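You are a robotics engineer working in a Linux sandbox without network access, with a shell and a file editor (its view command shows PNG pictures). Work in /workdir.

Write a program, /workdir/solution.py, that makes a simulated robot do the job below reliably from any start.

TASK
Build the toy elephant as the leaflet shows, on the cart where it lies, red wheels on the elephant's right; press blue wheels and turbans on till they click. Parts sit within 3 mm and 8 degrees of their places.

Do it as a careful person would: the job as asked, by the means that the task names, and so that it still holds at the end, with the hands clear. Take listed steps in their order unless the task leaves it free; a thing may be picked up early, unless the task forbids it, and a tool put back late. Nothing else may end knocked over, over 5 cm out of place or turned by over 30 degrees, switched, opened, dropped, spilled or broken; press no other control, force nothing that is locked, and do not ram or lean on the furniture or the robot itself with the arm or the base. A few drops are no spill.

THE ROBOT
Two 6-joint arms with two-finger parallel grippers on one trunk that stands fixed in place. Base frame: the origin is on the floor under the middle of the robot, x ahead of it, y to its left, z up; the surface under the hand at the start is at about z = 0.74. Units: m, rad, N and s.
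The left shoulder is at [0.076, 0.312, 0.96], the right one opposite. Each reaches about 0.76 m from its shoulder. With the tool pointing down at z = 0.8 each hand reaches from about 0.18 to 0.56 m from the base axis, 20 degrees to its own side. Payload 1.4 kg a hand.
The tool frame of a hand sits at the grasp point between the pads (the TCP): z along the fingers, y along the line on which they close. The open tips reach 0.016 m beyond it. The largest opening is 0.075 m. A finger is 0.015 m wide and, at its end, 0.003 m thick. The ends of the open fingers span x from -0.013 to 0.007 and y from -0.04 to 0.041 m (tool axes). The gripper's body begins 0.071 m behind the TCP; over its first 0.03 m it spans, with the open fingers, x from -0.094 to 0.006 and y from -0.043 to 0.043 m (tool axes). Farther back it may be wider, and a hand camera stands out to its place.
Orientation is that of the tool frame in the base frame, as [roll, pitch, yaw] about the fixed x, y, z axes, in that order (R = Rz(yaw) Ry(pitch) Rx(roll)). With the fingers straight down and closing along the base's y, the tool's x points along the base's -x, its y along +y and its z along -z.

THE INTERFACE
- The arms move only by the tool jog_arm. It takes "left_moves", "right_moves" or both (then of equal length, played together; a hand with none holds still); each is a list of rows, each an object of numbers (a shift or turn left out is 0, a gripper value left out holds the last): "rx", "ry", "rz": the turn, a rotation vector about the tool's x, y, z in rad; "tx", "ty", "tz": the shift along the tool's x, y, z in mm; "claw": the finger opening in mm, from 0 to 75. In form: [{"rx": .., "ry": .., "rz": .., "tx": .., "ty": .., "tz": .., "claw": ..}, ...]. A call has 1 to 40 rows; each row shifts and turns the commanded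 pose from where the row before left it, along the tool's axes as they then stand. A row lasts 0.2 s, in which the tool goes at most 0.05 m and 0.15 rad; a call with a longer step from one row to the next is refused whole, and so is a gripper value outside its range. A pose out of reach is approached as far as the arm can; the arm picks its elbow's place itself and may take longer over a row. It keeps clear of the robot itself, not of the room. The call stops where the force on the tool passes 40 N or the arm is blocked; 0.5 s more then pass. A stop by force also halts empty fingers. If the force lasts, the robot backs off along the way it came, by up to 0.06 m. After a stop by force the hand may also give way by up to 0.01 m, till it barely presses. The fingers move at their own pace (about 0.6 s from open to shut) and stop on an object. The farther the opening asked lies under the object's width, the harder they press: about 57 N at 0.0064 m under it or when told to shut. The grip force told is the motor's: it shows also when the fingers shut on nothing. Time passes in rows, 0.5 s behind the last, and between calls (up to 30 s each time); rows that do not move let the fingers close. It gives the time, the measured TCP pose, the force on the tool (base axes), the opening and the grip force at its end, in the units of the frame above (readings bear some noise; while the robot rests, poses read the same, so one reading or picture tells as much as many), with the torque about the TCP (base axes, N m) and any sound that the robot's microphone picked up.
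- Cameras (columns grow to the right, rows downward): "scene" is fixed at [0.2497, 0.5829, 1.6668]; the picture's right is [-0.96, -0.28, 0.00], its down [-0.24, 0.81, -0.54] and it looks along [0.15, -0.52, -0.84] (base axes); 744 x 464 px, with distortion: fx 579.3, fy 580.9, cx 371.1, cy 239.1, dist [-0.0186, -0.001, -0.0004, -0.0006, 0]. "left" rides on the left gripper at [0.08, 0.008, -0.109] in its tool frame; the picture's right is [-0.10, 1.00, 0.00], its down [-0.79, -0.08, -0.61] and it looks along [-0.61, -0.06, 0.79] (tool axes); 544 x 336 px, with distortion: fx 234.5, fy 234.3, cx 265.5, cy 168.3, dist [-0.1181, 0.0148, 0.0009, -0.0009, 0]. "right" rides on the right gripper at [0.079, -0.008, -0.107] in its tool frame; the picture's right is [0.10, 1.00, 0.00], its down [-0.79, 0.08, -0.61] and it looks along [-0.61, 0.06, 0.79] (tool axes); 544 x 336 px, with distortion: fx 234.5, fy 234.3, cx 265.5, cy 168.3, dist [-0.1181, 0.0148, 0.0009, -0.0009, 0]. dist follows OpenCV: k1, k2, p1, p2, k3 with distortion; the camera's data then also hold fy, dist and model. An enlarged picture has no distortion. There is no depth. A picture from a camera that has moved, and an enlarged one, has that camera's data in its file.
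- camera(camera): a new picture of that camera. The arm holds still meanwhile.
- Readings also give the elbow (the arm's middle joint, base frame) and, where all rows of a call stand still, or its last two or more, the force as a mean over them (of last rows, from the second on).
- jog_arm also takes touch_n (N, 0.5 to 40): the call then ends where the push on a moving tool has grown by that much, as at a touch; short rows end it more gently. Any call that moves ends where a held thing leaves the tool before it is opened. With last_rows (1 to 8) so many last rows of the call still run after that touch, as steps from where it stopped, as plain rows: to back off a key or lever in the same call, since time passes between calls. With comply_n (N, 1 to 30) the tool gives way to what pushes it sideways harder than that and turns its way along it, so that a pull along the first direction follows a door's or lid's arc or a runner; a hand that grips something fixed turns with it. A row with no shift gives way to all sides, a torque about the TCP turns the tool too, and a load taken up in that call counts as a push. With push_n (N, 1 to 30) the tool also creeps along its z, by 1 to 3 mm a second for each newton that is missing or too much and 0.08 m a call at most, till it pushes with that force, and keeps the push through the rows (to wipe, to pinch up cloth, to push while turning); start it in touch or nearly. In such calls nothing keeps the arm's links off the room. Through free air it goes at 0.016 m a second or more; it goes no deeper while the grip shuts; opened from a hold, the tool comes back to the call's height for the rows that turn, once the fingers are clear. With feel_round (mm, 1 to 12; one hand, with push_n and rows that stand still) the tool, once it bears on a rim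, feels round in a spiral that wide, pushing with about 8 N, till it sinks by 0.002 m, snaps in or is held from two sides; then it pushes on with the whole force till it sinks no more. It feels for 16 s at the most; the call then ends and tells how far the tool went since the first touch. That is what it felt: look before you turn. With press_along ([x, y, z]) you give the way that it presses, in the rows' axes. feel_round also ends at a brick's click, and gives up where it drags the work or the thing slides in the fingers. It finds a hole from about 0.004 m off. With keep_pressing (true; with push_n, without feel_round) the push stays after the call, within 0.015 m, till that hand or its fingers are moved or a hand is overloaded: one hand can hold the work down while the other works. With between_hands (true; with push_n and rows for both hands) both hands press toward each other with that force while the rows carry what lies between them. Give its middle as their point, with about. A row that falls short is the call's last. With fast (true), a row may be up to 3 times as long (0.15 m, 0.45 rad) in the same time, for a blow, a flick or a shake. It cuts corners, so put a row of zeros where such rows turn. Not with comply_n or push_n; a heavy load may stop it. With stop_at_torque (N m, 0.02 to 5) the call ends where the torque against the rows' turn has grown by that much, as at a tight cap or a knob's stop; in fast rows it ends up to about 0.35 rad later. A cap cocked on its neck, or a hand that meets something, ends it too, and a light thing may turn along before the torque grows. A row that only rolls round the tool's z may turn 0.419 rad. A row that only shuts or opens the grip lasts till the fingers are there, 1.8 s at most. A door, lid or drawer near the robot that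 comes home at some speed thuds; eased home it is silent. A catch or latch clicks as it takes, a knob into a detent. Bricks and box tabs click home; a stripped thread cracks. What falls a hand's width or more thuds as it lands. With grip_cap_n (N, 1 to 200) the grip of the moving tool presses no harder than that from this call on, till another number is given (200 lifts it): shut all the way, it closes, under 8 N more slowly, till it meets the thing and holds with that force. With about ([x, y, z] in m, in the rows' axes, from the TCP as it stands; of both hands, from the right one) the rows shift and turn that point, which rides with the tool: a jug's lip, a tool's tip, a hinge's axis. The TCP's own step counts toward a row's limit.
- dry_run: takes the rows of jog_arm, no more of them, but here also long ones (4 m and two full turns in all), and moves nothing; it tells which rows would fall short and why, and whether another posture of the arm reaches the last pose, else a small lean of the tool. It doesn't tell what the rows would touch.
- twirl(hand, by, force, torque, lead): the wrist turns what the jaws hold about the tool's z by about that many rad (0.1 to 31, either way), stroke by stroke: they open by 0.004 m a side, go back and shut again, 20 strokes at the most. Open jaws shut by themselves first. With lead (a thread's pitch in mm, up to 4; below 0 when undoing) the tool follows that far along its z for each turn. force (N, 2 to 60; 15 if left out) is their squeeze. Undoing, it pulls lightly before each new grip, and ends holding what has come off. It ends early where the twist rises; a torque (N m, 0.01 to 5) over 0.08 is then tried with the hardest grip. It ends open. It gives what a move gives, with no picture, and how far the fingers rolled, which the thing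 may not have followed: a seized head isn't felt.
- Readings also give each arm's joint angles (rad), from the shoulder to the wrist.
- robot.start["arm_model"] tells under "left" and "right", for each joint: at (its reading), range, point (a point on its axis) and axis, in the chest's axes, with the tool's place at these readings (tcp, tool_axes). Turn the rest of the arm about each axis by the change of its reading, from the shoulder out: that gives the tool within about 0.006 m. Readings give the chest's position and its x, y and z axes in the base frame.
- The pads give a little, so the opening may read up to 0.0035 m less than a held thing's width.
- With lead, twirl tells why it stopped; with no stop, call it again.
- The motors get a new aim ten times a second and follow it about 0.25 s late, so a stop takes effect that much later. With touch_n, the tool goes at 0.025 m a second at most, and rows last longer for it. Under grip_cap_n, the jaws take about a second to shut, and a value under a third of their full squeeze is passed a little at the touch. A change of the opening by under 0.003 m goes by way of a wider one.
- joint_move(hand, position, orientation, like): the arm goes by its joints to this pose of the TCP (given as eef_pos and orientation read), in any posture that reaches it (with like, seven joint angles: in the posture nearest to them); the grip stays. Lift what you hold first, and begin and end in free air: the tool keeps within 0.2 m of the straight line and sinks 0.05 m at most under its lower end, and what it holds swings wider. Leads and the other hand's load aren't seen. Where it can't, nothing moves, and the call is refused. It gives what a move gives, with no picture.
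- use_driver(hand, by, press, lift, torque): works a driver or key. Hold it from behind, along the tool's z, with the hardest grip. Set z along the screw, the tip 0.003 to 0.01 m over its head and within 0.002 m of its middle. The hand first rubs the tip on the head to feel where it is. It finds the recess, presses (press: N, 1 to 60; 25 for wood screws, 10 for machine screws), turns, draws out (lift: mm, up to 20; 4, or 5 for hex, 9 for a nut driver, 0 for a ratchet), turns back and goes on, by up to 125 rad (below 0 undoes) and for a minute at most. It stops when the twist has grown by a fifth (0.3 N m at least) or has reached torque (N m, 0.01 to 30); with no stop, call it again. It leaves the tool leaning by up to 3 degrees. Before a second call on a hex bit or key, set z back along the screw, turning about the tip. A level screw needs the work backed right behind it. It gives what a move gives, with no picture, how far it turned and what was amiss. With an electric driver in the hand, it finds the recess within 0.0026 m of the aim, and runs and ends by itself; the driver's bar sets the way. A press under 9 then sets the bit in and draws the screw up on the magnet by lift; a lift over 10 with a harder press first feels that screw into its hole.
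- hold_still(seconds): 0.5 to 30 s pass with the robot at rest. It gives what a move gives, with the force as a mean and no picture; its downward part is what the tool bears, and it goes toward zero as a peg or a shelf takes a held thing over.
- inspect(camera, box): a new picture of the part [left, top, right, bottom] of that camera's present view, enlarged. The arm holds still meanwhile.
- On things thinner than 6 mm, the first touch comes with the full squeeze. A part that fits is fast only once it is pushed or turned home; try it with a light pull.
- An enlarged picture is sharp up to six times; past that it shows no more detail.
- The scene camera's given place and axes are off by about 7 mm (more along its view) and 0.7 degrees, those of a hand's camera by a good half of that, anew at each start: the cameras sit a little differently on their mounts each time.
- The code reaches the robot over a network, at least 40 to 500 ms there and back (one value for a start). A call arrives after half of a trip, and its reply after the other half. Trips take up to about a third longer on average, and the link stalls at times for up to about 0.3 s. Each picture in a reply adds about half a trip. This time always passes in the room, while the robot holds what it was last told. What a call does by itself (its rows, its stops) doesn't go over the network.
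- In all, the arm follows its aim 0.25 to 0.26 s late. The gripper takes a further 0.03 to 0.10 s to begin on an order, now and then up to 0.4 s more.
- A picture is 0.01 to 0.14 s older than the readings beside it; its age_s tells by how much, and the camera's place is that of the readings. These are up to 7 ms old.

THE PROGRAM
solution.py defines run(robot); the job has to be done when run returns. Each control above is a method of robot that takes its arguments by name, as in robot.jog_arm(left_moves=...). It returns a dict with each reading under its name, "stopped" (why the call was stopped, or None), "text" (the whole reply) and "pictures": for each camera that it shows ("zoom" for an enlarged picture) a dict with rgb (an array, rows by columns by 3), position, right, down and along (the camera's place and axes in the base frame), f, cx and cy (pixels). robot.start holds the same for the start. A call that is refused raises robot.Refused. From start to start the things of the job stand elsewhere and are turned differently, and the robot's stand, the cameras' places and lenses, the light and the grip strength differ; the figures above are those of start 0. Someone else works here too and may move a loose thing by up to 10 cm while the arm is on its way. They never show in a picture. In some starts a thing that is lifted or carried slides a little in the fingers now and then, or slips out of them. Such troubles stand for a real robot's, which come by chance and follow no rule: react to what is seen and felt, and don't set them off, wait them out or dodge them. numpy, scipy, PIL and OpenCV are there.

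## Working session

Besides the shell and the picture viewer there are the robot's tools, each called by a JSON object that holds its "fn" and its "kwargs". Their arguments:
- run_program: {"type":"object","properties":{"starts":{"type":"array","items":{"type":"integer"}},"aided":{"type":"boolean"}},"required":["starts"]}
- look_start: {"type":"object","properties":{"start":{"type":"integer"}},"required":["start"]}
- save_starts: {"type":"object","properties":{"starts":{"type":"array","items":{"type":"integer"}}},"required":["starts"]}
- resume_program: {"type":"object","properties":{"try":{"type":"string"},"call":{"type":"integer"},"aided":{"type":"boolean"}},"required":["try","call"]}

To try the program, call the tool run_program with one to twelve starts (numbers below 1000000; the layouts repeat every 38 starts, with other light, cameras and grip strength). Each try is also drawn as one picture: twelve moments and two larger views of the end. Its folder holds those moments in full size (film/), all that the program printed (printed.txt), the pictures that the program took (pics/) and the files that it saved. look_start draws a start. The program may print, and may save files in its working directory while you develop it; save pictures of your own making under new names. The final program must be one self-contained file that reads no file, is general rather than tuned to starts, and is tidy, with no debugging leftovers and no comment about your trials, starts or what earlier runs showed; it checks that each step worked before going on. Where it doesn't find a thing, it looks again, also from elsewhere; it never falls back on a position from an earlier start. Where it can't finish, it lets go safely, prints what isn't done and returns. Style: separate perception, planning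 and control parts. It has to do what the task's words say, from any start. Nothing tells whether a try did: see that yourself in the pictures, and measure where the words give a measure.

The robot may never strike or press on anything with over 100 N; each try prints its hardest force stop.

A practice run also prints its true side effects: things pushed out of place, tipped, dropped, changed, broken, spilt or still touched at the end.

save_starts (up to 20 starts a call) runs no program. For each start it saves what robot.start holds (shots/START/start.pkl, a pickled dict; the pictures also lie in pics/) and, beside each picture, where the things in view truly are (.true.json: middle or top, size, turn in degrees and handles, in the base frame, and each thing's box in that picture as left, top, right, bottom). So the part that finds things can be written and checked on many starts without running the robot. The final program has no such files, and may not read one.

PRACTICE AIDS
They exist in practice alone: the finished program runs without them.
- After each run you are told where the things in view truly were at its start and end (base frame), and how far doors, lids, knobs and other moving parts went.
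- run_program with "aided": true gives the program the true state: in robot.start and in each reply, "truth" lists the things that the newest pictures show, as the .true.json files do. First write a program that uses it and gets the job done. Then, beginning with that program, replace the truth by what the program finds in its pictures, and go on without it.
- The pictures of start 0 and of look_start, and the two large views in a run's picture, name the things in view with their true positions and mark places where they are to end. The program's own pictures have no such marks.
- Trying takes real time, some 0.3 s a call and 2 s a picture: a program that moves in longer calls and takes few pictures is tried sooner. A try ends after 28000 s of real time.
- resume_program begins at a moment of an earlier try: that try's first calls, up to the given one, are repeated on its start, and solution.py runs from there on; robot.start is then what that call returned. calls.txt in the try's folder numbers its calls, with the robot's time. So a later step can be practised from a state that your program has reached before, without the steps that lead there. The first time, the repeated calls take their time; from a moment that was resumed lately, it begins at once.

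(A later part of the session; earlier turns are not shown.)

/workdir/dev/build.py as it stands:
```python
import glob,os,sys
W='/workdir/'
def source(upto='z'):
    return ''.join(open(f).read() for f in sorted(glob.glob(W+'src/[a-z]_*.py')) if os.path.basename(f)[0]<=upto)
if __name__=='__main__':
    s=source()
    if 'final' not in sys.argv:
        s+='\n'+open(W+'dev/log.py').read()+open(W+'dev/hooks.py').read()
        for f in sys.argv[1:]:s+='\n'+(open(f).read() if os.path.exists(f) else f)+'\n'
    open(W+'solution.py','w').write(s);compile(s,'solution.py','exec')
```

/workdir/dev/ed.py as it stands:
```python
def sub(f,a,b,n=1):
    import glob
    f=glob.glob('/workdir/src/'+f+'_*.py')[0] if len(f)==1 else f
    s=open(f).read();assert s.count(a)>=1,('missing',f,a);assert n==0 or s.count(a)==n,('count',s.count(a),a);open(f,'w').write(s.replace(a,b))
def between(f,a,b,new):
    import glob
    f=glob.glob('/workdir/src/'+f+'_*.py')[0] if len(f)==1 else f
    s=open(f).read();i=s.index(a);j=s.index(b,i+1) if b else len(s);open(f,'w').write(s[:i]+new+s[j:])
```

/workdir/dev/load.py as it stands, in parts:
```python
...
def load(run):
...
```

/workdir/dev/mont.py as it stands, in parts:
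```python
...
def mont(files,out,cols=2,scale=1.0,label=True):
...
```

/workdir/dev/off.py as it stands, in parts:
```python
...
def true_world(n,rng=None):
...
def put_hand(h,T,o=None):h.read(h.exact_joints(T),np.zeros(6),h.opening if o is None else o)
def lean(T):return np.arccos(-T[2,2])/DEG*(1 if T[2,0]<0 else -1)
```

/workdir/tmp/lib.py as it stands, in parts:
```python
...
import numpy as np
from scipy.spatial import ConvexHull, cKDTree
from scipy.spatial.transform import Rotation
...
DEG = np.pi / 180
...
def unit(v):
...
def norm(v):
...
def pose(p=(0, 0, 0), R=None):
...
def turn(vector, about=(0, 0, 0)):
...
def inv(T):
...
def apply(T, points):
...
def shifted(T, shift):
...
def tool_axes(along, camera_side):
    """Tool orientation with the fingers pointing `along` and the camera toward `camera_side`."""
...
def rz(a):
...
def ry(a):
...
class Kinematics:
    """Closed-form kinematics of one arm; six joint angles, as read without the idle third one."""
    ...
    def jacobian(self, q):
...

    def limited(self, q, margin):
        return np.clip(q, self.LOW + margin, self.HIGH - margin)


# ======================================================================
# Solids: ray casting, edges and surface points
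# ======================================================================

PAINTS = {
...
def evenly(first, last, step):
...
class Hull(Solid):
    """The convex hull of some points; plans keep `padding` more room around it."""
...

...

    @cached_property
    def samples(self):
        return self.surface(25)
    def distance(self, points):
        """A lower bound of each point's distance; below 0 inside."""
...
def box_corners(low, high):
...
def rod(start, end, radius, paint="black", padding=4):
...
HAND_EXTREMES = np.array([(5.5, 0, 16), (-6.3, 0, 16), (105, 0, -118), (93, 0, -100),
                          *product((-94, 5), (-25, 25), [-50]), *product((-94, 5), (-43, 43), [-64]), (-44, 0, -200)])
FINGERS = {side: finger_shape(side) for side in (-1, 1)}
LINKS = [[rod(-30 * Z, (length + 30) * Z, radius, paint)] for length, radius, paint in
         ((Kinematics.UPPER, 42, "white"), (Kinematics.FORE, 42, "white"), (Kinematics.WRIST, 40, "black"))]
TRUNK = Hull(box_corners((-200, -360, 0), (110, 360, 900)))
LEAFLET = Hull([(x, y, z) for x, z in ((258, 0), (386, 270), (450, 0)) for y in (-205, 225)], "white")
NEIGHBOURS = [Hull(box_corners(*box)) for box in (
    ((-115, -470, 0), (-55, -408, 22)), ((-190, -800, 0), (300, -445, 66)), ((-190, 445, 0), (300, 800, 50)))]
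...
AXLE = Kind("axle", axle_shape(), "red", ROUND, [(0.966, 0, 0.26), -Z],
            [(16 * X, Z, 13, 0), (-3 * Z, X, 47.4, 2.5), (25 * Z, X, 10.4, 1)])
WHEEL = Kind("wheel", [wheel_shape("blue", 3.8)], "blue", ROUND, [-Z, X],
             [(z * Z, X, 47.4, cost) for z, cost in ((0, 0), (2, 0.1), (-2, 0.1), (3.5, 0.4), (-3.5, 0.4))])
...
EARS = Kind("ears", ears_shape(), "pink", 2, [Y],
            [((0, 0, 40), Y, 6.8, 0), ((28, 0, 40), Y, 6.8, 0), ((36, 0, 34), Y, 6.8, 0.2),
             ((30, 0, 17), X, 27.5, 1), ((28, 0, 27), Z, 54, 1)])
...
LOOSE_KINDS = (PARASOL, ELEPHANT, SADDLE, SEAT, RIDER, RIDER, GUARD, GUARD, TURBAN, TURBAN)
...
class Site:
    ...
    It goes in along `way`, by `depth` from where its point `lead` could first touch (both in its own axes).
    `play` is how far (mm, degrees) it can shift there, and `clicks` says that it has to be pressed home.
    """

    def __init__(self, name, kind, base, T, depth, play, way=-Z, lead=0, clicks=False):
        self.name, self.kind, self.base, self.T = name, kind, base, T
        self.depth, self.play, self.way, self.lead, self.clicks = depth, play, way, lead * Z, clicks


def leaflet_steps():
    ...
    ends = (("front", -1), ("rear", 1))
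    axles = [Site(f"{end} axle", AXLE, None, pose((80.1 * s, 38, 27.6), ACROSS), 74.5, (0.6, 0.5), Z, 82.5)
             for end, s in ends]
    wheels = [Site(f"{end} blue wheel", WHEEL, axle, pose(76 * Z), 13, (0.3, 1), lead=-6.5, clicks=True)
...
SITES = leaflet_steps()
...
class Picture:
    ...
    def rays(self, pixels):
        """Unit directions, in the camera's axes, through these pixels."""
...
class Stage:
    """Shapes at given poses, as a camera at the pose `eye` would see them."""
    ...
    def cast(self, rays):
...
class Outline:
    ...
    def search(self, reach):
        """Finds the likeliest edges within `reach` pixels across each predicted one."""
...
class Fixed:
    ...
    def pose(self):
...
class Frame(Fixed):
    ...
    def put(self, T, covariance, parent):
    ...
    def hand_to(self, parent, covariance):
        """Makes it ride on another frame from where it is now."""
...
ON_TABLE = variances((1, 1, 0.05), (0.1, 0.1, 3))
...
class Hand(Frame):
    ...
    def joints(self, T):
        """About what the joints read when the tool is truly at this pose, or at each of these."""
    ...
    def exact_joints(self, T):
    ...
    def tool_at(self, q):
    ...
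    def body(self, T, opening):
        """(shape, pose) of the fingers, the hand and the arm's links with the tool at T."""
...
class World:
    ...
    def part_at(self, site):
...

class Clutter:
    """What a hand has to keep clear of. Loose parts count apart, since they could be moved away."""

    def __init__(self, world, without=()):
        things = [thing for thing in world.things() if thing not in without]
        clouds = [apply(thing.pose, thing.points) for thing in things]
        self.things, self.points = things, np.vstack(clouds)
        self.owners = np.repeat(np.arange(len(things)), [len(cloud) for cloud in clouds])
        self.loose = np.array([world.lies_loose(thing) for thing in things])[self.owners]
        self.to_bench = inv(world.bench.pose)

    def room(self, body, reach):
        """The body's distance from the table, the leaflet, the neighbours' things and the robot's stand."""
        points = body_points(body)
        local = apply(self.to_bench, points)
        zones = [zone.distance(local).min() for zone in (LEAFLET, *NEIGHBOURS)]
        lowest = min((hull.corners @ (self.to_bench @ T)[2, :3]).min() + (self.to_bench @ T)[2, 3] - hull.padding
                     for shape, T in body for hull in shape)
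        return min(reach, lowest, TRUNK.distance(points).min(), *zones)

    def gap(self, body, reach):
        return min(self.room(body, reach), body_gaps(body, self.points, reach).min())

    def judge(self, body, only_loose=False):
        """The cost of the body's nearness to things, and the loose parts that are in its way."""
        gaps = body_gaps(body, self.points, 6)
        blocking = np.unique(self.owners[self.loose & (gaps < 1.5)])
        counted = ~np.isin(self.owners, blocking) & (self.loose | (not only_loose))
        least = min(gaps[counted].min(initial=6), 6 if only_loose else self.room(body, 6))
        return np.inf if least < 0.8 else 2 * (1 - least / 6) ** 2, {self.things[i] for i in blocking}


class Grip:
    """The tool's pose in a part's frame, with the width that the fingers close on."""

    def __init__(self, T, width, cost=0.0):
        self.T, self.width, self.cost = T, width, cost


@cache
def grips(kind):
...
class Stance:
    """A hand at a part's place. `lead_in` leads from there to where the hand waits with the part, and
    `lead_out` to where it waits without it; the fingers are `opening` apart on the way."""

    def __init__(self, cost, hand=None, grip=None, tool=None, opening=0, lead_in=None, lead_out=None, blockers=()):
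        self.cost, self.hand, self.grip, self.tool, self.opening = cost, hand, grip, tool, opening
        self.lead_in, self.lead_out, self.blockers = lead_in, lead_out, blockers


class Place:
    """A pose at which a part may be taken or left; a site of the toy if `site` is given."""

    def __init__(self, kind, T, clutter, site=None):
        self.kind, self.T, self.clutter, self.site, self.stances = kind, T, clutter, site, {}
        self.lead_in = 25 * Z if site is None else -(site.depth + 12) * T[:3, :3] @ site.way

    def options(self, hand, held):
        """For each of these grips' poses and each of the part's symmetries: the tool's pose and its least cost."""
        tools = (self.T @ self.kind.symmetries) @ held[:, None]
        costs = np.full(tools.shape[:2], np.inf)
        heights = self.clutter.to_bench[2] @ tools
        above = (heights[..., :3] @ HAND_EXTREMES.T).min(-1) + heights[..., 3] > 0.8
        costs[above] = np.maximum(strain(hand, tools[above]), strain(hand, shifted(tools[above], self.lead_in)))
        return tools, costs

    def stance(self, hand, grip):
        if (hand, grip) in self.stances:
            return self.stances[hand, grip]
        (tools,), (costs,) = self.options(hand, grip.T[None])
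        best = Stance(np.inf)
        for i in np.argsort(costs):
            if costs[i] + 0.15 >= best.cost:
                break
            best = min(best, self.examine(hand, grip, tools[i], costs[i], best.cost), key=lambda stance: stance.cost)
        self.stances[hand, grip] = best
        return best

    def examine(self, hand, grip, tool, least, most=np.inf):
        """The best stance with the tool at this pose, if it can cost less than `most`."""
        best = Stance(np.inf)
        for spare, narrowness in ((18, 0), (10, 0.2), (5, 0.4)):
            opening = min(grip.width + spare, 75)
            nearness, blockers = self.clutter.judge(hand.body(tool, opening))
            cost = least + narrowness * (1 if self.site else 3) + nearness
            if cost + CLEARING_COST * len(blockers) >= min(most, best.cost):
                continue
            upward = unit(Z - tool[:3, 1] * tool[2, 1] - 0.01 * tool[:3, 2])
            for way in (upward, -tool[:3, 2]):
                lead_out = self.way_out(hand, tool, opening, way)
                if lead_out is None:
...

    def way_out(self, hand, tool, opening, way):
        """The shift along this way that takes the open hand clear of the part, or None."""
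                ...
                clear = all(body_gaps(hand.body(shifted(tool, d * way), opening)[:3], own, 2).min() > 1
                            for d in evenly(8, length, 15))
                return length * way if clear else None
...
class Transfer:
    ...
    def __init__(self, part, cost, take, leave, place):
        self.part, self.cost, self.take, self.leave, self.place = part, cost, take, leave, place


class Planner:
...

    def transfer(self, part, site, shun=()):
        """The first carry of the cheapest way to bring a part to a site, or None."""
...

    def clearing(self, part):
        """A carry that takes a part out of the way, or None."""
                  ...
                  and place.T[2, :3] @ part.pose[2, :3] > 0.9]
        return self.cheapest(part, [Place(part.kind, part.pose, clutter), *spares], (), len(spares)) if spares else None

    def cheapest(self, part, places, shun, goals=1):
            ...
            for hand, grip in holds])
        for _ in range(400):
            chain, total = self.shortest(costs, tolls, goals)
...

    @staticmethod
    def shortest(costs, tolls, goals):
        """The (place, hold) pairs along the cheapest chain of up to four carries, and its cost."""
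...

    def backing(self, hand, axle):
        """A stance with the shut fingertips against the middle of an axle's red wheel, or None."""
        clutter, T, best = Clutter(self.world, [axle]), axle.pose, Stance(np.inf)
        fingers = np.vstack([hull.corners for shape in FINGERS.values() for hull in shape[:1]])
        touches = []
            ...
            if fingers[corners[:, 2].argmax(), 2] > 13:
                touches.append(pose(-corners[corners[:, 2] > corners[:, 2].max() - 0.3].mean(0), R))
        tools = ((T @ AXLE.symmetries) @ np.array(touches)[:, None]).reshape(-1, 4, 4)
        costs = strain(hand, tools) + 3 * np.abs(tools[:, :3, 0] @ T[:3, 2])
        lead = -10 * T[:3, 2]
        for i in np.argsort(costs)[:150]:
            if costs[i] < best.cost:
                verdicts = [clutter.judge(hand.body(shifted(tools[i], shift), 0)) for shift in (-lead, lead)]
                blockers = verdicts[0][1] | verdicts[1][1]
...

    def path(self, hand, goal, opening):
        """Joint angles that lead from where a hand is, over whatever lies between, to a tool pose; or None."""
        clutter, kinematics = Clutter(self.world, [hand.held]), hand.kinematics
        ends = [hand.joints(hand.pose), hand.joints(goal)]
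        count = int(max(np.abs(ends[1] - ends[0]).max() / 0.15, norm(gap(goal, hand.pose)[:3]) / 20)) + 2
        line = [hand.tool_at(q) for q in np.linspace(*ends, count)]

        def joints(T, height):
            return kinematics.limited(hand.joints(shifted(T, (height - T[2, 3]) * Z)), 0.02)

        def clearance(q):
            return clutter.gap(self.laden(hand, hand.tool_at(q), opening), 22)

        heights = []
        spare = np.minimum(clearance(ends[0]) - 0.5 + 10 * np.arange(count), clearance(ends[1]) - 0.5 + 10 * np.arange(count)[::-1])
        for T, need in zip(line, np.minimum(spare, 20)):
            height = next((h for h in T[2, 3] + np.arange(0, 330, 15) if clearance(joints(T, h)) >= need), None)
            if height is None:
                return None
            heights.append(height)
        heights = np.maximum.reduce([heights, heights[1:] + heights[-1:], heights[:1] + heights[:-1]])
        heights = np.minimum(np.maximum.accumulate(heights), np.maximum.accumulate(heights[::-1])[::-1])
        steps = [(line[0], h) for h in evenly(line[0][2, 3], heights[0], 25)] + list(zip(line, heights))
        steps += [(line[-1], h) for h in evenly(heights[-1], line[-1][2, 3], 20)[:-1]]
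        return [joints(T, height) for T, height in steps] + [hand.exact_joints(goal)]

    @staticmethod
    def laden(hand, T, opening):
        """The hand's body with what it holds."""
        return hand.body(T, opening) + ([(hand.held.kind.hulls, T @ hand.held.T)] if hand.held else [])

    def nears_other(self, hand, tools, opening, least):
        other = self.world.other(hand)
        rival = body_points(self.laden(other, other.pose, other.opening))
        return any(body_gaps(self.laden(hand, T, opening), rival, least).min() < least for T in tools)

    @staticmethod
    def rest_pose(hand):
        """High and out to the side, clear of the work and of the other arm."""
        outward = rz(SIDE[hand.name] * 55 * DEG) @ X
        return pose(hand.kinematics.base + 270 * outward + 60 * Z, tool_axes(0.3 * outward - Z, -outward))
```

```bash
cd /workdir/dev && cat > t14.py <<'E'
from off import *
for n in range(20):
    w=true_world(n)
    far=[(round(min(norm((p.centre-h.kinematics.base)[:2]) for h in w.hands.values())),p.kind.name) for p in w.parts]
    print(n,w.bench.T[:2,3],sorted(far)[-4:],sorted(far)[:2])
E
python t14.py; cd ..; python - <<'E'
import sys;sys.path[:0]=['dev']
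from load import *
import re
S=set()
for r in sorted(glob.glob('runs/*')):
    try:L,P=load(r)
    except Exception:continue
    for n,kw,d in L:
        for l in d['text'].split('\n'):
            k=re.sub(r'-?[\d.]+','#',l)
            if k not in S and not re.match(r'(left|right)_',k) and 'truth' not in k:S.add(k);print(l[:300], '|',d.get('stopped'))
print(L[3][2].keys())
E
```

```text
0 [433.  80.] [(511, 'ears'), (518, 'parasol'), (579, 'rider'), (602, 'turban')] [(219, 'guard'), (259, 'axle')]
1 [483. 130.] [(538, 'elephant'), (569, 'parasol'), (577, 'ears'), (653, 'rider')] [(235, 'seat'), (246, 'guard')]
2 [433.  80.] [(511, 'ears'), (573, 'turban'), (576, 'rider'), (654, 'guard')] [(244, 'parasol'), (259, 'axle')]
3 [433.  80.] [(411, 'turban'), (511, 'ears'), (519, 'elephant'), (609, 'guard')] [(207, 'parasol'), (235, 'turban')]
4 [533. 130.] [(567, 'elephant'), (622, 'ears'), (650, 'saddle'), (651, 'rider')] [(304, 'rider'), (346, 'turban')]
5 [433.  30.] [(494, 'ears'), (517, 'parasol'), (530, 'turban'), (568, 'rider')] [(187, 'guard'), (210, 'saddle')]
6 [433.  80.] [(511, 'ears'), (542, 'seat'), (583, 'turban'), (609, 'rider')] [(259, 'axle'), (308, 'rider')]
7 [483. -20.] [(499, 'guard'), (531, 'ears'), (542, 'turban'), (608, 'elephant')] [(261, 'seat'), (282, 'parasol')]
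8 [383. 130.] [(443, 'seat'), (486, 'elephant'), (488, 'ears'), (549, 'turban')] [(180, 'guard'), (210, 'axle')]
9 [383.  80.] [(451, 'elephant'), (465, 'ears'), (476, 'saddle'), (557, 'rider')] [(139, 'seat'), (209, 'axle')]
10 [383. 180.] [(480, 'seat'), (515, 'ears'), (529, 'guard'), (557, 'parasol')] [(223, 'axle'), (299, 'axle')]
11 [433.  80.] [(517, 'guard'), (531, 'elephant'), (586, 'rider'), (599, 'turban')] [(203, 'turban'), (244, 'seat')]
12 [433.  30.] [(487, 'elephant'), (494, 'ears'), (500, 'saddle'), (574, 'turban')] [(267, 'axle'), (271, 'seat')]
13 [483.  80.] [(516, 'elephant'), (535, 'turban'), (557, 'ears'), (569, 'saddle')] [(258, 'rider'), (301, 'turban')]
14 [533.  80.] [(563, 'parasol'), (581, 'elephant'), (603, 'guard'), (605, 'ears')] [(283, 'seat'), (308, 'turban')]
15 [433. 180.] [(498, 'elephant'), (554, 'saddle'), (556, 'ears'), (607, 'rider')] [(234, 'seat'), (270, 'axle')]
16 [383. 130.] [(455, 'turban'), (470, 'seat'), (474, 'elephant'), (488, 'ears')] [(210, 'axle'), (239, 'guard')]
17 [533.  80.] [(580, 'saddle'), (596, 'elephant'), (605, 'ears'), (711, 'parasol')] [(356, 'turban'), (359, 'axle')]
18 [433. -20.] [(415, 'guard'), (482, 'ears'), (587, 'elephant'), (638, 'turban')] [(184, 'saddle'), (240, 'parasol')]
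19 [433.  80.] [(511, 'ears'), (522, 'elephant'), (549, 'rider'), (598, 'guard')] [(176, 'saddle'), (197, 'turban')]
t: 0.0 | None
chest position: [-0.0, 0.0, 0.9601] | None
chest axes: [[1.0, -0.0002, 0.0], [0.0002, 1.0, 0.0], [0.0, 0.0, 1.0]] | None
right joints allow a turn about the tool's z of: [2.793, -1.571] | None
right hand would fall short: row 1 (row 1: joint 4 at its end (1 is at the shoulder); short by 0.762 m and 0.0 rad; no clear posture reaches the last pose from here) | None
taken | None
2.68 times; it has an f, cx and cy of its own | None
left joints allow a turn about the tool's z of: [1.396, -2.967] | None
right hand out of reach, approached as far as the arm can: row 13 (row 13: joint 4 at its end (1 is at the shoulder); short by 0.011 m and 0.0 rad) | None
left hand out of reach, approached as far as the arm can: row 11 (row 11: the arm would meet the robot's body; short by 0.01 m and 0.14 rad) | None
left hand out of reach, approached as far as the arm can: row 12 (row 12: joint 6 at its end (1 is at the shoulder); short by 0.003 m and 0.052 rad) | None
right hand out of reach, approached as far as the arm can: row 8 (row 8: the arm can't take that pose from this posture; short by 0.007 m and 0.122 rad) | None
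dict_keys(['stopped', 'text', 't', 'left_eef_pos', 'left_orientation', 'left_contact_force', 'left_mean force', 'left_torque', 'left_gripper_width', 'left_gripper_force', 'left_joint angles', 'left_elbow', 'right_eef_pos', 'right_orientation', 'right_contact_force', 'right_mean force', 'right_torque', 'right_gripper_width', 'right_gripper_force', 'right_joint angles', 'right_elbow', "left joints allow a turn about the tool's z of", 'chest position', 'chest axes', 'truth', 'pictures'])
```

```bash
cd /workdir/dev && cat > /tmp/e1.py <<'E'
from ed import *
sub('c','''LINKS = [[rod(-30 * Z, (length + 30) * Z, radius, paint)] for length, radius, paint in
         ((Kinematics.UPPER, 42, "white"), (Kinematics.FORE, 42, "white"), (Kinematics.WRIST, 40, "black"))]
TRUNK = Hull(box_corners((-200, -360, 0), (110, 360, 900)))''',
'''LINKS = [[rod(first * Z, (length + 30) * Z, 41, paint)] for first, length, paint in
         ((60, Kinematics.UPPER, "white"), (-30, Kinematics.FORE, "white"), (-30, Kinematics.WRIST, "black"))]
TRUNK = Hull(box_corners((-200, -360, 0), (110, 360, 890)))''')
sub('c','''    `play` is how far (mm, degrees) it can shift there, and `clicks` says that it has to be pressed home.
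    """

    def __init__(self, name, kind, base, T, depth, play, way=-Z, lead=0, clicks=False):
        self.name, self.kind, self.base, self.T = name, kind, base, T
        self.depth, self.play, self.way, self.lead, self.clicks = depth, play, way, lead * Z, clicks''',
'''    `play` is how far (mm, degrees) it can shift there, and `clicks` says that it has to be pressed home.
    It is let go `short` of its place where a finger would be caught.
    """

    def __init__(self, name, kind, base, T, depth, play, way=-Z, lead=0, clicks=False, short=0):
        self.name, self.kind, self.base, self.T, self.short = name, kind, base, T, short
        self.depth, self.play, self.way, self.lead, self.clicks = depth, play, way, lead * Z, clicks''')
sub('c','''74.5, (0.6, 0.5), Z, 82.5)
             for''','''74.5, (0.6, 0.5), Z, 82.5, short=12)
             for''')
between('g','class Place:','    @cached_property\n    def swept','''class Place:
    """A pose at which a part may be taken or left; a site of the toy if `site` is given."""

    def __init__(self, kind, T, clutter, site=None):
        self.kind, self.clutter, self.site, self.stances = kind, clutter, site, {}
        self.T = T if site is None else T @ pose(-site.short * site.way)
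        self.lead_in = 25 * Z if site is None else (site.short - site.depth - 12) * T[:3, :3] @ site.way
        self.variants, self.extras = self.T @ kind.symmetries, np.zeros(len(kind.symmetries))

    def let_yield(self):
        """Also allows the poses into which closing fingers would turn a flat part that lies here."""
        if not self.kind.round:
            racked = self.kind is EARS and self.T[2, 2] > 0.9
            axis, pivot, step = (self.T[:3, 0], 40 * Z, 6) if racked else (Z, self.kind.centre, 11)
            counts = np.arange(-3, 4)
            self.extras = np.repeat(1.5 * np.abs(counts), len(self.variants))
            self.variants = np.vstack([turn(n * step * DEG * axis, apply(self.T, pivot)) @ self.variants for n in counts])
        return self

    def options(self, hand, held):
        """For each of these grips' poses and each variant of the part's pose: the tool's pose and its least cost."""
        tools = self.variants @ held[:, None]
        costs = np.full(tools.shape[:2], np.inf)
        heights = self.clutter.to_bench[2] @ tools
        above = (heights[..., :3] @ HAND_EXTREMES.T).min(-1) + heights[..., 3] > 0.8
        if hand is not self.clutter.busy:
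            costs[above] = np.maximum(strain(hand, tools[above]), strain(hand, shifted(tools[above], self.lead_in)))
        return tools, costs + self.extras

    def stance(self, hand, grip):
        if (hand, grip) in self.stances:
            return self.stances[hand, grip]
        (tools,), (costs,) = self.options(hand, grip.T[None])
        best, fruitless = Stance(np.inf), 0
        for i in np.argsort(costs):
            if costs[i] + 0.15 * (1 + fruitless) >= best.cost:
                break
            stance = self.examine(hand, grip, tools[i], costs[i], best.cost)
            stance.askew = self.extras[i] > 0
            best, fruitless = (stance, 0) if stance.cost < best.cost else (best, fruitless + 1)
        self.stances[hand, grip] = best
        return best

    def examine(self, hand, grip, tool, least, most=np.inf):
        """The best stance with the tool at this pose, if it can cost less than `most`."""
        best = Stance(np.inf)
        if self.clutter.judge(hand.body(tool, grip.width + 5))[0] + least >= most:
            return best
        for spare, narrowness in ((18, 0), (32, 0.1), (10, 0.2), (5, 0.4)):
            opening, cost = min(grip.width + spare, 75), least + narrowness * (1 if self.site else 3)
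            if cost >= min(most, best.cost):
                break
            nearness, blockers = self.clutter.judge(hand.body(tool, opening))
            if cost + nearness + CLEARING_COST * len(blockers) >= min(most, best.cost):
                continue
            upward = unit(Z - tool[:3, 1] * tool[2, 1] - 0.01 * tool[:3, 2])
            for way in (upward, -tool[:3, 2]):
                lead_out = self.way_out(hand, tool, opening, way)
                if lead_out is None:
                    continue
                passed = [self.clutter.judge(hand.body(shifted(tool, share * lead), opening))
                          for lead in (self.lead_in, lead_out) for share in (0.4, 1)]
                crowd = blockers.union(*(others for _, others in passed))
                total = cost + max(nearness, *(c for c, _ in passed)) + CLEARING_COST * len(crowd)
                if total < best.cost:
                    best = Stance(total, hand, grip, tool, opening, self.lead_in, lead_out, crowd)
                if total < cost + nearness + 0.3:
                    break
        return best

''')
between('g','    @cached_property\n    def swept','    def way_out','''    def intruders(self):
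        """The loose parts that lie in the way of the part itself as it goes in."""
        poses = [shifted(self.T, share * self.lead_in) for share in evenly(-0.2, 1, 15 / norm(self.lead_in))]
        return set().union(*(self.clutter.judge([(self.kind.hulls, T)])[1] for T in poses))

''')
sub('g','for d in evenly(8, length, 15))','for d in evenly(0, length, 12))')
between('g','class Clutter:','class Grip:','''class Clutter:
    """What a hand has to keep clear of. Loose parts count apart, since they could be moved away.

    `helping` is the stance that the other hand will have meanwhile, if any.
    """

    def __init__(self, world, without=(), helping=None):
        things = [thing for thing in world.things() if thing not in without]
        clouds = [apply(thing.pose, thing.points) for thing in things]
        self.things, self.points = things, np.vstack(clouds)
        self.owners = np.repeat(np.arange(len(things)), [len(cloud) for cloud in clouds])
        self.loose = np.array([world.lies_loose(thing) for thing in things])[self.owners]
        self.to_bench = inv(world.bench.pose)
        self.busy = helping and helping.hand
        self.rival = helping and body_points(helping.hand.body(helping.tool, helping.opening))
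        cells, self.cell_of = np.unique(np.round(self.points / 20) @ [1, 1e3, 1e6], return_index=True, return_inverse=True)[1:]
        self.cells = 20 * np.round(self.points[cells] / 20)

    def room(self, body, reach):
        """The body's distance from the table, the leaflet, the neighbours' things and the robot itself."""
        points = body_points(body)
        local = apply(self.to_bench, points)
        zones = [zone.distance(local).min() for zone in (LEAFLET, *NEIGHBOURS)]
        if self.busy:
            zones.append(body_gaps(body, self.rival, reach + 25).min() - 25)
        paddings = np.concatenate([np.full(len(hull.samples), hull.padding) for shape, _ in body for hull in shape])
        return min(reach, (local[:, 2] - paddings).min(), TRUNK.distance(points).min(), *zones)

    def near(self, body, reach):
        """Indices and distances of the points that may lie within reach of the body."""
        i = np.flatnonzero((body_gaps(body, self.cells, reach + 18) < reach + 18)[self.cell_of])
        return i, body_gaps(body, self.points[i], reach)

    def gap(self, body, reach):
        return self.near(body, reach)[1].min(initial=self.room(body, reach))

    def judge(self, body):
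        """The cost of the body's nearness to things, and the loose parts that are in its way."""
        i, gaps = self.near(body, 6)
        blocking = np.unique(self.owners[i[self.loose[i] & (gaps < 2.5)]])
        least = gaps[~np.isin(self.owners[i], blocking)].min(initial=self.room(body, 6))
        return np.inf if least < 0.8 else 2 * (1 - least / 6) ** 2, {self.things[k] for k in blocking}


''')
sub('g','''`lead_out` to where it waits without it; the fingers are `opening` apart on the way."""''','''`lead_out` to where it waits without it; the fingers are `opening` apart on the way.
    The hand is `askew` if its fingers have to turn the part as they close."""''')
sub('g','''        self.lead_in, self.lead_out, self.blockers = lead_in, lead_out, blockers
''','''        self.lead_in, self.lead_out, self.blockers, self.askew = lead_in, lead_out, blockers, False
''')
between('g','    def transfer(self','    def clearing','''    def intruders(self, site):
        return Place(site.kind, self.world.goal(site), Clutter(self.world), site).intruders()

    def transfer(self, part, site, shun=(), helping=None):
        """The first carry of the cheapest way to bring a part to a site, or None."""
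        world, kind, clutter = self.world, part.kind, Clutter(self.world, [part])
        ends = [Place(kind, part.pose, clutter).let_yield(), Place(kind, world.goal(site), Clutter(world, [part], helping), site)]
        racks = [Place(kind, world.bench.pose @ T, clutter) for T in world.free_racks(kind)]
        best = self.cheapest(part, ends, shun)
        for rests, bearable in ((kind.rests[:1], 1.5 + REGRASP_COST), (kind.rests, 30)):
            if best is None or best.cost - CLEARING_COST * len(best.blockers) > bearable:
                best = self.cheapest(part, ends + racks + self.spare_places(part, clutter, rests), shun) or best
        return best

''')
sub('g','''        self.part, self.cost, self.take, self.leave, self.place = part, cost, take, leave, place
''','''        self.part, self.cost, self.take, self.leave, self.place = part, cost, take, leave, place
        self.blockers = [*take.blockers, *leave.blockers]
''')
sub('g','''        return self.cheapest(part, [Place(part.kind, part.pose, clutter), *spares], (), len(spares)) if spares else None''',
'''        here = Place(part.kind, part.pose, clutter).let_yield()
        return self.cheapest(part, [here, *spares], (), len(spares)) if spares else None''')
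between('g','        for _ in range(400):','    @staticmethod\n    def shortest','''        best, slack = None, 0.2
        for _ in range(400):
            chain, total = self.shortest(costs, tolls, goals)
            if chain is None or (best and best.cost + REGRASP_COST < total + slack):
                break
            stances = [places[place].stance(*holds[hold]) for place, hold in chain]
            for stance, link in zip(stances, chain):
                total, costs[link] = total + stance.cost - costs[link], stance.cost
            if total - REGRASP_COST < (best.cost if best else np.inf):
                best = Transfer(part, total - REGRASP_COST, stances[0], stances[1], places[chain[1][0]])
            slack += 0.02 if best else 0
        return best

''')
sub('g','''        lead = -10 * T[:3, 2]
''','''        T, lead = self.world.goal(axle.site), -25 * T[:3, 2]
''') if 0 else None
between('g','    def backing(','        fingers = np.vstack','''    def backing(self, site):
        """A stance with the left hand's shut fingertips on the middle of the red wheel of an axle that is home."""
        hand, T, best = self.world.hands["left"], self.world.goal(site), Stance(np.inf)
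        clutter = Clutter(self.world, [self.world.part_at(site)])
''')
sub('g','''touches.append(pose(-corners[corners[:, 2] > corners[:, 2].max() - 0.3].mean(0), R))''','''touches.append(pose(-6.5 * Z - corners[corners[:, 2] > corners[:, 2].max() - 0.3].mean(0), R))''')
sub('g','''        lead = -10 * T[:3, 2]
''','''        lead = -(site.short + 12) * T[:3, 2]
''')
sub('g','for shift in (-lead, lead)]','for shift in (0 * lead, lead)]')
E
python /tmp/e1.py 2>&1 || PYTHONPATH=. python /tmp/e1.py
cat > t13.py <<'E'
from off import *
def plan_all(w,n):
    pl=Planner(w);out=[];t00=time.time()
    for h in w.hands.values():put_hand(h,pl.rest_pose(h))
    for site in SITES:
        for it in range(7):
            t0=time.time();tag='';b=None
            bl=list(pl.intruders(site))
            if site.kind in(WHEEL,AXLE):
                b=pl.backing(site.base or site)
                if b is None:tag='**NOBACK**'
                else:bl+=b.blockers;tag=f'b{b.cost:.1f}'
            if not bl:
                ts=[pl.transfer(p,site,(),b if site.kind is WHEEL else None) for p in w.parts if p.kind is site.kind and p.site is None];ts=[t for t in ts if t]
                if not ts:
                    out.append(f'**FAIL {site.name}**');p=[p for p in w.parts if p.kind is site.kind and p.site is None][0];p.put(site.T,ON_TABLE,w.part_at(site.base));p.site=site;break
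                t=min(ts,key=lambda t:t.cost);bl=t.blockers
            if bl:
                t=pl.clearing(bl[0]);tag='clear-'
                if t is None:out.append('**NOCLEAR**');bl[0].T=shifted(bl[0].T,(0,100,0));continue
            p=t.part;h=t.take.hand;put_hand(h,pl.rest_pose(h))
            a=pl.path(h,shifted(t.take.tool,t.take.lead_out),t.take.opening);put_hand(h,t.take.tool,t.take.grip.width);p.put(inv(t.take.grip.T),ON_TABLE,h);h.held=p
            put_hand(h,shifted(t.take.tool,t.take.lead_in));b=pl.path(h,shifted(t.leave.tool,t.leave.lead_in),h.opening);put_hand(h,t.leave.tool);h.held=None
            p.hand_to(w.part_at(site.base) if t.place.site else w.bench,ON_TABLE);p.site=t.place.site
            put_hand(h,shifted(t.leave.tool,t.leave.lead_out));c=pl.path(h,pl.rest_pose(h),t.leave.opening)
            if p.site:p.T=site.T
            out.append(f"{tag}{p.kind.name[:3]}:{h.name[0]}{t.cost:.1f}({lean(t.take.tool):.0f}{'s'*int(t.take.askew)},{lean(t.leave.tool):.0f}){'' if p.site else '>'}"+''.join(f'**NOPATH{k}**' for k,v in enumerate((a,b,c)) if v is None)+(f'[{time.time()-t0:.0f}s]' if time.time()-t0>5 else ''))
            if p.site:break
        else:out.append('**LOOP**');break
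    print(n,w.bench.T[:2,3],f'{time.time()-t00:.0f}s',*out,flush=True)
if __name__=='__main__':
    for n in map(int,sys.argv[1:]):plan_all(true_world(n),n)
E
(timeout 500 python t13.py 0 4 9 > /tmp/a.txt 2>&1 &  timeout 500 python t13.py 17 18 1 > /tmp/b.txt 2>&1; wait; cat /tmp/a.txt /tmp/b.txt)
```

```text
Traceback (most recent call last):
  File "/tmp/e1.py", line 1, in <module>
    from ed import *
ModuleNotFoundError: No module named 'ed'
0 [433.  80.] 20s b0.2axl:l0.4(0,0) clear-sad:l0.0(0,0)> b0.2axl:l0.4(5,5) clear-rid:l0.0(0,0)> b0.2whe:r2.0(40,40) clear-par:r0.1(11,11)> b0.2whe:r4.6(-25,-48) ele:l0.2(20,20) ear:r0.6(20,20) sad:l0.0(10,10) sea:l0.5(10,10) rid:l1.4(10,10) rid:r1.8(40,40) tur:l1.7(-10,-10) tur:r2.1(30,30) par:r3.0(-39,90) gua:l0.5(-10,-10) gua:r0.8(-10,-10)
4 [533. 130.] 24s clear-tur:l1.2(0,0)> b0.2axl:l0.4(0,0) **NOCLEAR** b0.4axl:l0.7(10,25) b0.2whe:r2.0(40,40) clear-par:l0.5(32,19)> clear-gua:l0.2(20,20)> b0.4whe:r4.1(-20,-48) ele:l3.5(50s,50) ear:r5.2(51s,50) sad:l5.0(40,40)> sad:l0.2(20,20) sea:l0.4(20,20) rid:l2.2(30,30) rid:l5.8(50,50)> rid:l1.5(-20,-20) tur:l2.1(30,30) tur:l1.6(20,20) par:l3.1(49,-80) gua:l2.5(50,50) gua:r0.9(-30,-30)
9 [383.  80.] 20s b0.2axl:l0.4(0,0) b0.2axl:l0.4(0,0) clear-gua:l0.0(0,0)> b0.2whe:r2.0(40,40) clear-rid:l0.0(0,0)> b0.2whe:r6.9(-18,-61) ele:l0.0(-0,-0) ear:r0.6(20,20) sad:l0.0(10,10) sea:l0.3(0,0) rid:l1.4(10,10) rid:l1.7(-20,-20) tur:l1.3(10,10) tur:r1.6(20,20) par:r3.1(49,-80) gua:l0.3(-0,0) gua:r0.8(-10,-10)
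17 [533.  80.] 22s clear-sea:l0.4(10,10)> b0.2axl:l0.4(0,0) clear-sad:l1.2(30,30)> b0.4axl:l0.7(10,25) clear-tur:l1.2(0,0)> b0.2whe:r2.0(40,40) b0.4whe:r5.0(-10,-61) ele:l3.5(40,40) ear:r5.0(41s,40) sad:l0.5(30,30) sea:l0.7(30,30) rid:l1.3(30,30) rid:r1.8(40,40) tur:l2.1(30,30) tur:l2.6(40,40) par:r9.5(56,49)> par:r2.9(-39,90) gua:l2.5(50,50)**NOPATH1** gua:l1.5(-10,-10)**NOPATH1**
18 [433. -20.] 16s clear-sea:r0.4(0,0)> b0.2axl:l0.4(0,0) b0.3axl:l0.5(0,15) clear-tur:l1.2(0,0)> b0.2whe:r2.0(40,40)[6s] b0.3whe:r1.4(-20,-20) ele:l3.5(30,30)> ele:l0.0(10,10) ear:r0.3(10,10) sad:l0.2(20,20) sea:r0.6(10,10) rid:r1.5(20,20) rid:r1.2(-10,-10) tur:r1.6(20,20) tur:r2.6(40,40) par:r2.9(-39,90) gua:r0.9(30,30)**NOPATH1** gua:r0.8(-10,-10)
1 [483. 130.] 16s b0.2axl:l0.4(0,0) b0.3axl:l0.5(0,15) b0.2whe:r2.0(40,40) b0.3whe:r6.6(-18,-61) ele:l2.9(20,20) ear:r1.7(50,50) sad:l0.1(10,10) sea:l0.5(10,10) rid:l1.5(20,20) rid:l7.0(50,50)> rid:l1.1(10,10) tur:l2.1(30,30) tur:l2.6(40,40) par:r6.1(21,21)> par:r2.9(-39,90) gua:l1.1(30,30)**NOPATH1** gua:r0.5(-20,-20)
```

```bash
cd /workdir/dev && cat > /tmp/e1.py <<'E'
from ed import *
sub('a','from scipy.spatial import ConvexHull','from scipy.sparse.csgraph import dijkstra\nfrom scipy.spatial import ConvexHull')
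sub('a','''    def limited(self, q, margin):
        return np.clip(q, self.LOW + margin, self.HIGH - margin)
''','''    def limited(self, q, margin):
        return np.clip(q, self.LOW + margin, self.HIGH - margin)

    def sweep(self, q, other):
        """About how far the fastest point of the hand travels between two sets of joint angles."""
        motion = self.jacobian((q + other) / 2) @ (other - q)
        return norm(motion[:3]) + 140 * norm(motion[3:])
''')
between('g','    def path(self','    @staticmethod\n    def laden','''    def path(self, hand, goal, opening):
        """Joint angles that lead from where a hand is, clear of everything, to a tool pose; or None."""
        kinematics, other = hand.kinematics, self.world.other(hand)
        clutter = Clutter(self.world, [hand.held], Stance(0, other, None, other.pose, other.opening))
        ends = [hand.joints(hand.pose), hand.joints(goal)]

        def clearance(q):
            return clutter.gap(self.laden(hand, hand.tool_at(q), opening), 35)

        rooms = [clearance(q) - 1 for q in ends]

        def needed(q):
            return min(20, *(room + 0.25 * max(kinematics.sweep(q, end) - 20, 0) for end, room in zip(ends, rooms)))

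        def passable(a, b):
            share, length = 0.0, kinematics.sweep(a, b) + 1e-6
            while share < 1:
                q = a + share * (b - a)
                room = clearance(q)
                if room < needed(q):
                    return False
                share += max(0.8 * room, 5) / length
            return True

        if passable(*ends):
            return [hand.exact_joints(goal)]
        detours = [shifted(hand.tool_at(q), shift) for q in np.linspace(*ends, 3)
                   for shift in product((0, -90), (0, 90, -90), (25, 60, 110, 170, 240))]
        nodes = kinematics.limited(hand.joints(np.array([self.rest_pose(hand), *detours])), JOINT_MARGIN)
        nodes = ends + [q for q in nodes if clearance(q) >= needed(q)]
        lengths, checked = np.array([[kinematics.sweep(a, b) + 10 for b in nodes] for a in nodes]), set()
        while True:
            onward, route = dijkstra(lengths, indices=1, return_predecessors=True)[1], [0]
            if onward[0] < 0:
                return None
            while route[-1] != 1:
                route.append(onward[route[-1]])
            for i, j in zip(route, route[1:]):
                if (i, j) not in checked and not passable(nodes[i], nodes[j]):
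                    lengths[i, j] = lengths[j, i] = np.inf
                    break
                checked.add((i, j))
            else:
                return [nodes[i] for i in route[1:-1]] + [hand.exact_joints(goal)]

''')
E
PYTHONPATH=. python /tmp/e1.py
(timeout 560 python t13.py 0 2 4 6 8 10 12 14 16 18 > /tmp/a.txt 2>&1 &  timeout 560 python t13.py 1 3 5 7 9 11 13 15 17 19 > /tmp/b.txt 2>&1; wait; cat /tmp/a.txt /tmp/b.txt | python -c "
import sys,re
for l in sys.stdin:
    w=l.split()
    print(*w[:4],*[x for x in w[4:] if '**' in x or '[' in x or (re.search(r':[lr]([\d.]+)',x) and float(re.search(r':[lr]([\d.]+)',x)[1])>4.5)]) if w[0].isdigit() else print(l,end='')
")
```

```text
0 [433. 80.] 79s b0.2whe:r2.0(40,40)**NOPATH0**[8s] b0.2whe:r4.6(-25,-48) sad:l0.0(10,10)**NOPATH2** rid:l1.4(10,10)**NOPATH0****NOPATH1**[6s] rid:r1.8(40,40)**NOPATH1** tur:l1.7(-10,-10)**NOPATH0****NOPATH1**[17s] gua:l0.5(-10,-10)**NOPATH0****NOPATH1**[20s]
2 [433. 80.] 44s b0.2whe:r2.0(40,40)[5s] ele:l6.6(40s,40) sad:l0.0(10,10)**NOPATH2** rid:r1.8(40,40)**NOPATH1** par:r5.6(-48,90) gua:r1.6(50,50)**NOPATH1****NOPATH2**
4 [533. 130.] 83s **NOCLEAR** clear-par:l0.5(32,19)>**NOPATH0****NOPATH1**[12s] clear-gua:l0.2(20,20)>[8s] ear:r5.2(51s,50)**NOPATH1** sad:l5.0(40,40)> rid:l2.2(30,30)**NOPATH0****NOPATH1**[6s] rid:l5.8(50,50)>**NOPATH0****NOPATH1**[10s] rid:l1.5(-20,-20)**NOPATH1****NOPATH2**[9s] tur:l1.6(20,20)**NOPATH0****NOPATH1**[10s]
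6 [433. 80.] 61s b0.2whe:r2.0(40,40)[6s] b0.2whe:r6.1(-18,-61)[6s] sad:l0.0(10,10)**NOPATH2** rid:l1.5(20,20)**NOPATH0****NOPATH1****NOPATH2**[7s] tur:l1.6(20,20)**NOPATH0****NOPATH1**[12s] tur:r2.1(30,30)**NOPATH1** par:r5.9(1,1)> gua:l1.0(30,30)**NOPATH0****NOPATH1**[9s]
8 [383. 130.] 64s clear-sea:l0.5(-0,-0)>**NOPATH1** b0.2whe:r2.0(40,40)**NOPATH1**[7s] **FAIL wheel** ear:l0.6(20,20)**NOPATH1** sea:l0.3(0,-0)**NOPATH0****NOPATH1** rid:l1.6(40,40)**NOPATH0****NOPATH1** tur:l1.5(-10,-10)**NOPATH0****NOPATH1** tur:r2.1(30,30)**NOPATH1****NOPATH2** par:r3.7(49,-80)**NOPATH1****NOPATH2** gua:l0.8(-10,-10)**NOPATH0****NOPATH1**[15s]
10 [383. 180.] 84s clear-ele:l0.0(0,0)>[10s] b0.2whe:r2.2(40,40)[7s] **FAIL wheel** ele:l0.5(0,-0)**NOPATH0****NOPATH1**[10s] ear:l0.6(20,20)**NOPATH1**[6s] rid:l1.1(0,0)**NOPATH1**[7s] rid:l1.6(40,40)**NOPATH0****NOPATH1**[8s] tur:l1.1(0,0)**NOPATH1**[6s] tur:l1.0(0,0)[6s] par:l3.5(59,-70)[8s] gua:l0.3(0,0)**NOPATH0****NOPATH1**
12 [433. 30.] 72s b0.2whe:r2.0(40,40)[8s] clear-par:r0.0(-1,-1)>[8s] ear:r0.6(20,20)**NOPATH1** sea:l0.6(10,10)**NOPATH0****NOPATH1** rid:l1.4(20,20)**NOPATH0****NOPATH1**[8s] tur:r2.1(30,30)**NOPATH2** par:r4.9(-57,90) gua:l0.9(30,30)**NOPATH0****NOPATH1**[15s]
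14 [533. 80.] 59s ear:r5.4(41s,40) rid:l1.3(30,30)**NOPATH1** rid:l1.1(20,20)**NOPATH0****NOPATH1**[9s] tur:l2.6(40,40)**NOPATH0****NOPATH1**[17s] tur:r2.6(40,40)**NOPATH2** par:r6.1(23,19)> par:r2.9(-39,90)**NOPATH1**[7s]
1 [483. 130.] 76s b0.3whe:r6.6(-18,-61) ele:l2.9(20,20)**NOPATH1** rid:l1.5(20,20)[7s] rid:l7.0(50,50)>**NOPATH1****NOPATH2**[9s] rid:l1.1(10,10)**NOPATH0****NOPATH1**[10s] tur:l2.1(30,30)**NOPATH0****NOPATH1** tur:l2.6(40,40)**NOPATH0****NOPATH1**[13s] par:r6.1(21,21)> gua:l1.1(30,30)**NOPATH0****NOPATH1**[12s]
3 [433. 80.] 49s b0.2whe:r2.0(40,40)[5s] b0.2whe:r5.3(-25,-48)[6s] sad:l0.0(10,10)**NOPATH0****NOPATH1****NOPATH2** rid:l1.4(10,10)**NOPATH0****NOPATH1**[8s] tur:l1.6(20,20)**NOPATH0****NOPATH1** tur:r2.1(30,30)**NOPATH1** par:r5.9(-1,-1)>
5 [433. 30.] 65s b0.2whe:r2.0(40,40)[6s] ear:r0.6(20,20)**NOPATH1** rid:l1.6(40,40)**NOPATH0****NOPATH1****NOPATH2**[28s] tur:l1.6(20,20)[6s] par:r4.7(59,-70)
7 [483. -20.] 53s b0.2whe:r2.2(-20,-25)[7s] ele:l7.0(40,40)> ear:r2.2(31s,30)**NOPATH1****NOPATH2** rid:l1.8(30,30)[8s] par:l3.4(51,-80)**NOPATH0****NOPATH1****NOPATH2**[7s]
9 [383. 80.] 67s b0.2whe:r2.0(40,40)[7s] clear-rid:l0.0(0,0)>**NOPATH0****NOPATH1****NOPATH2**[7s] b0.2whe:r6.9(-18,-61)**NOPATH1****NOPATH2**[8s] ear:r0.6(20,20)**NOPATH2** sad:l0.0(10,10)**NOPATH2** rid:l1.4(10,10)**NOPATH0****NOPATH1**[5s] rid:l1.7(-20,-20)**NOPATH0****NOPATH1****NOPATH2**[11s] tur:r1.6(20,20)**NOPATH1** par:r3.1(49,-80)**NOPATH2** gua:l0.3(-0,0)**NOPATH1****NOPATH2**
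11 [433. 80.] 68s clear-par:l0.1(-12,-1)>[14s] b0.2whe:r2.0(40,40)[6s] clear-gua:r0.0(0,0)>[6s] b0.2whe:r4.1(-20,-48)[5s] sad:l0.0(10,10)**NOPATH2** rid:l1.4(10,10)**NOPATH0**[7s] rid:r1.8(40,40)**NOPATH1** tur:l1.6(20,20)**NOPATH0****NOPATH1** tur:r2.1(30,30)**NOPATH1** gua:l0.5(-10,-10)**NOPATH1**
13 [483. 80.] 65s b0.2whe:r2.7(42,40)[9s] b0.3whe:r5.9(-18,-61)**NOPATH1****NOPATH2**[10s] ele:l6.7(40,40)> rid:l1.4(20,20)**NOPATH0****NOPATH1****NOPATH2**[6s] rid:r1.9(30,30)**NOPATH1** tur:l1.9(20,20)**NOPATH0****NOPATH1****NOPATH2**[7s] par:l3.6(59,-70)**NOPATH0****NOPATH1**[11s] gua:l1.2(30,30)**NOPATH0****NOPATH1**
15 [433. 180.] 74s **NOCLEAR** b0.2whe:r2.0(40,40)**NOPATH1****NOPATH2**[5s] **FAIL wheel** ear:l0.6(30,30)**NOPATH1** rid:l1.2(-0,0)**NOPATH0****NOPATH1**[8s] rid:r2.8(40,40)**NOPATH1**[7s] tur:l1.3(10,10)**NOPATH0****NOPATH1**[8s] tur:l1.1(0,0)**NOPATH0****NOPATH1****NOPATH2**[8s] par:l3.5(59,-70)**NOPATH0****NOPATH1**[8s] gua:l0.3(0,0)**NOPATH0****NOPATH1**[8s] gua:l1.1(-20,-20)**NOPATH0****NOPATH1**[5s]
```

```bash
cd /workdir/dev && sed -i 's/p=t.part;h=t.take.hand;put_hand(h,pl.rest_pose(h))/p=t.part;h=t.take.hand;[put_hand(k,pl.rest_pose(k)) for k in w.hands.values()]/' t13.py && cat >> off.py <<'E'
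class FakePic(Picture):
    def __init__(s,f,W=480,H=360):
        super().__init__(dict(rgb=np.zeros((H,W,3)),f=f,cx=W/2,cy=H/2),None)
def render(w,bodies,at,az,el,dist=700,f=800):
    out=rz(az*DEG)@ry(-el*DEG)@X;R=tool_axes(-out,np.cross(Z,out));eye=pose(at+dist*out,R);p=FakePic(f)
    st=Stage(p,eye,[(t.shape,t.pose) for t in w.things()]+[b for body in bodies for b in body])
    u,v=np.meshgrid(np.arange(480),np.arange(360));rays=p.rays(np.c_[u.ravel(),v.ravel()].astype(float))@R.T
    c=np.vstack([st.cast(rays[i:i+20000])[1] for i in range(0,len(rays),20000)])
    return (255*(c/255)**.7).reshape(360,480,3).astype(np.uint8)
E
cat > t14.py <<'E'
from off import *
ims=[]
for n in (0,8,10,15,4):
    w=true_world(n);pl=Planner(w)
    for p in w.parts:
        if p.kind in LOOSE_KINDS:p.known=False
    for i in range(3):p=w.parts[i];p.put(SITES[i].T,ON_TABLE,w.part_at(SITES[i].base));p.site=SITES[i]
    site=SITES[3];b=pl.backing(site.base);h=w.hands['right'];part=w.parts[3]
    for help_ in (None,b):
        P=Place(WHEEL,w.goal(site),Clutter(w,[part],help_),site)
        S=sorted([P.stance(h,g) for g in grips(WHEEL)],key=lambda s:s.cost)
        src=Place(WHEEL,part.pose,Clutter(w,[part]))
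        print(n,w.bench.T[:2,3],help_ is not None,[(round(s.cost,1),round(s.grip.cost,1),s.tool[:3,2],round(s.tool[1,0],2),round(src.stance(h,s.grip).cost,1)) for s in S[:12:4] if s.hand])
    s=S[0]
    if s.hand:ims.append(render(w,[h.body(s.tool,47),b.hand.body(b.tool,0)],w.bench.T[:3,3]+[80,-30,90],20,15))
mont(ims,'/workdir/tmp/v.png',3)
E
python t14.py 2>&1 | sed 's/np.float64//g; s/array//g'
```

```text
0 [433.  80.] False [((2.5), 1.1, ([ 0.66,  0.34, -0.66]), (0.94), (0.7)), ((3.2), 0.7, ([ 0.66,  0.34, -0.66]), (0.94), (0.7))]
0 [433.  80.] True [((2.5), 1.1, ([ 0.66,  0.34, -0.66]), (0.94), (0.7)), ((3.2), 0.7, ([ 0.66,  0.34, -0.66]), (0.94), (0.7))]
8 [383. 130.] False []
8 [383. 130.] True []
10 [383. 180.] False []
10 [383. 180.] True []
15 [433. 180.] False []
15 [433. 180.] True []
4 [533. 130.] False [((2.4), 1.1, ([ 0.66,  0.34, -0.66]), (0.94), (0.9)), ((3.1), 0.7, ([ 0.66,  0.34, -0.66]), (0.94), (0.9))]
4 [533. 130.] True [((2.4), 1.1, ([ 0.66,  0.34, -0.66]), (0.94), (0.9)), ((3.1), 0.7, ([ 0.66,  0.34, -0.66]), (0.94), (0.9))]
```

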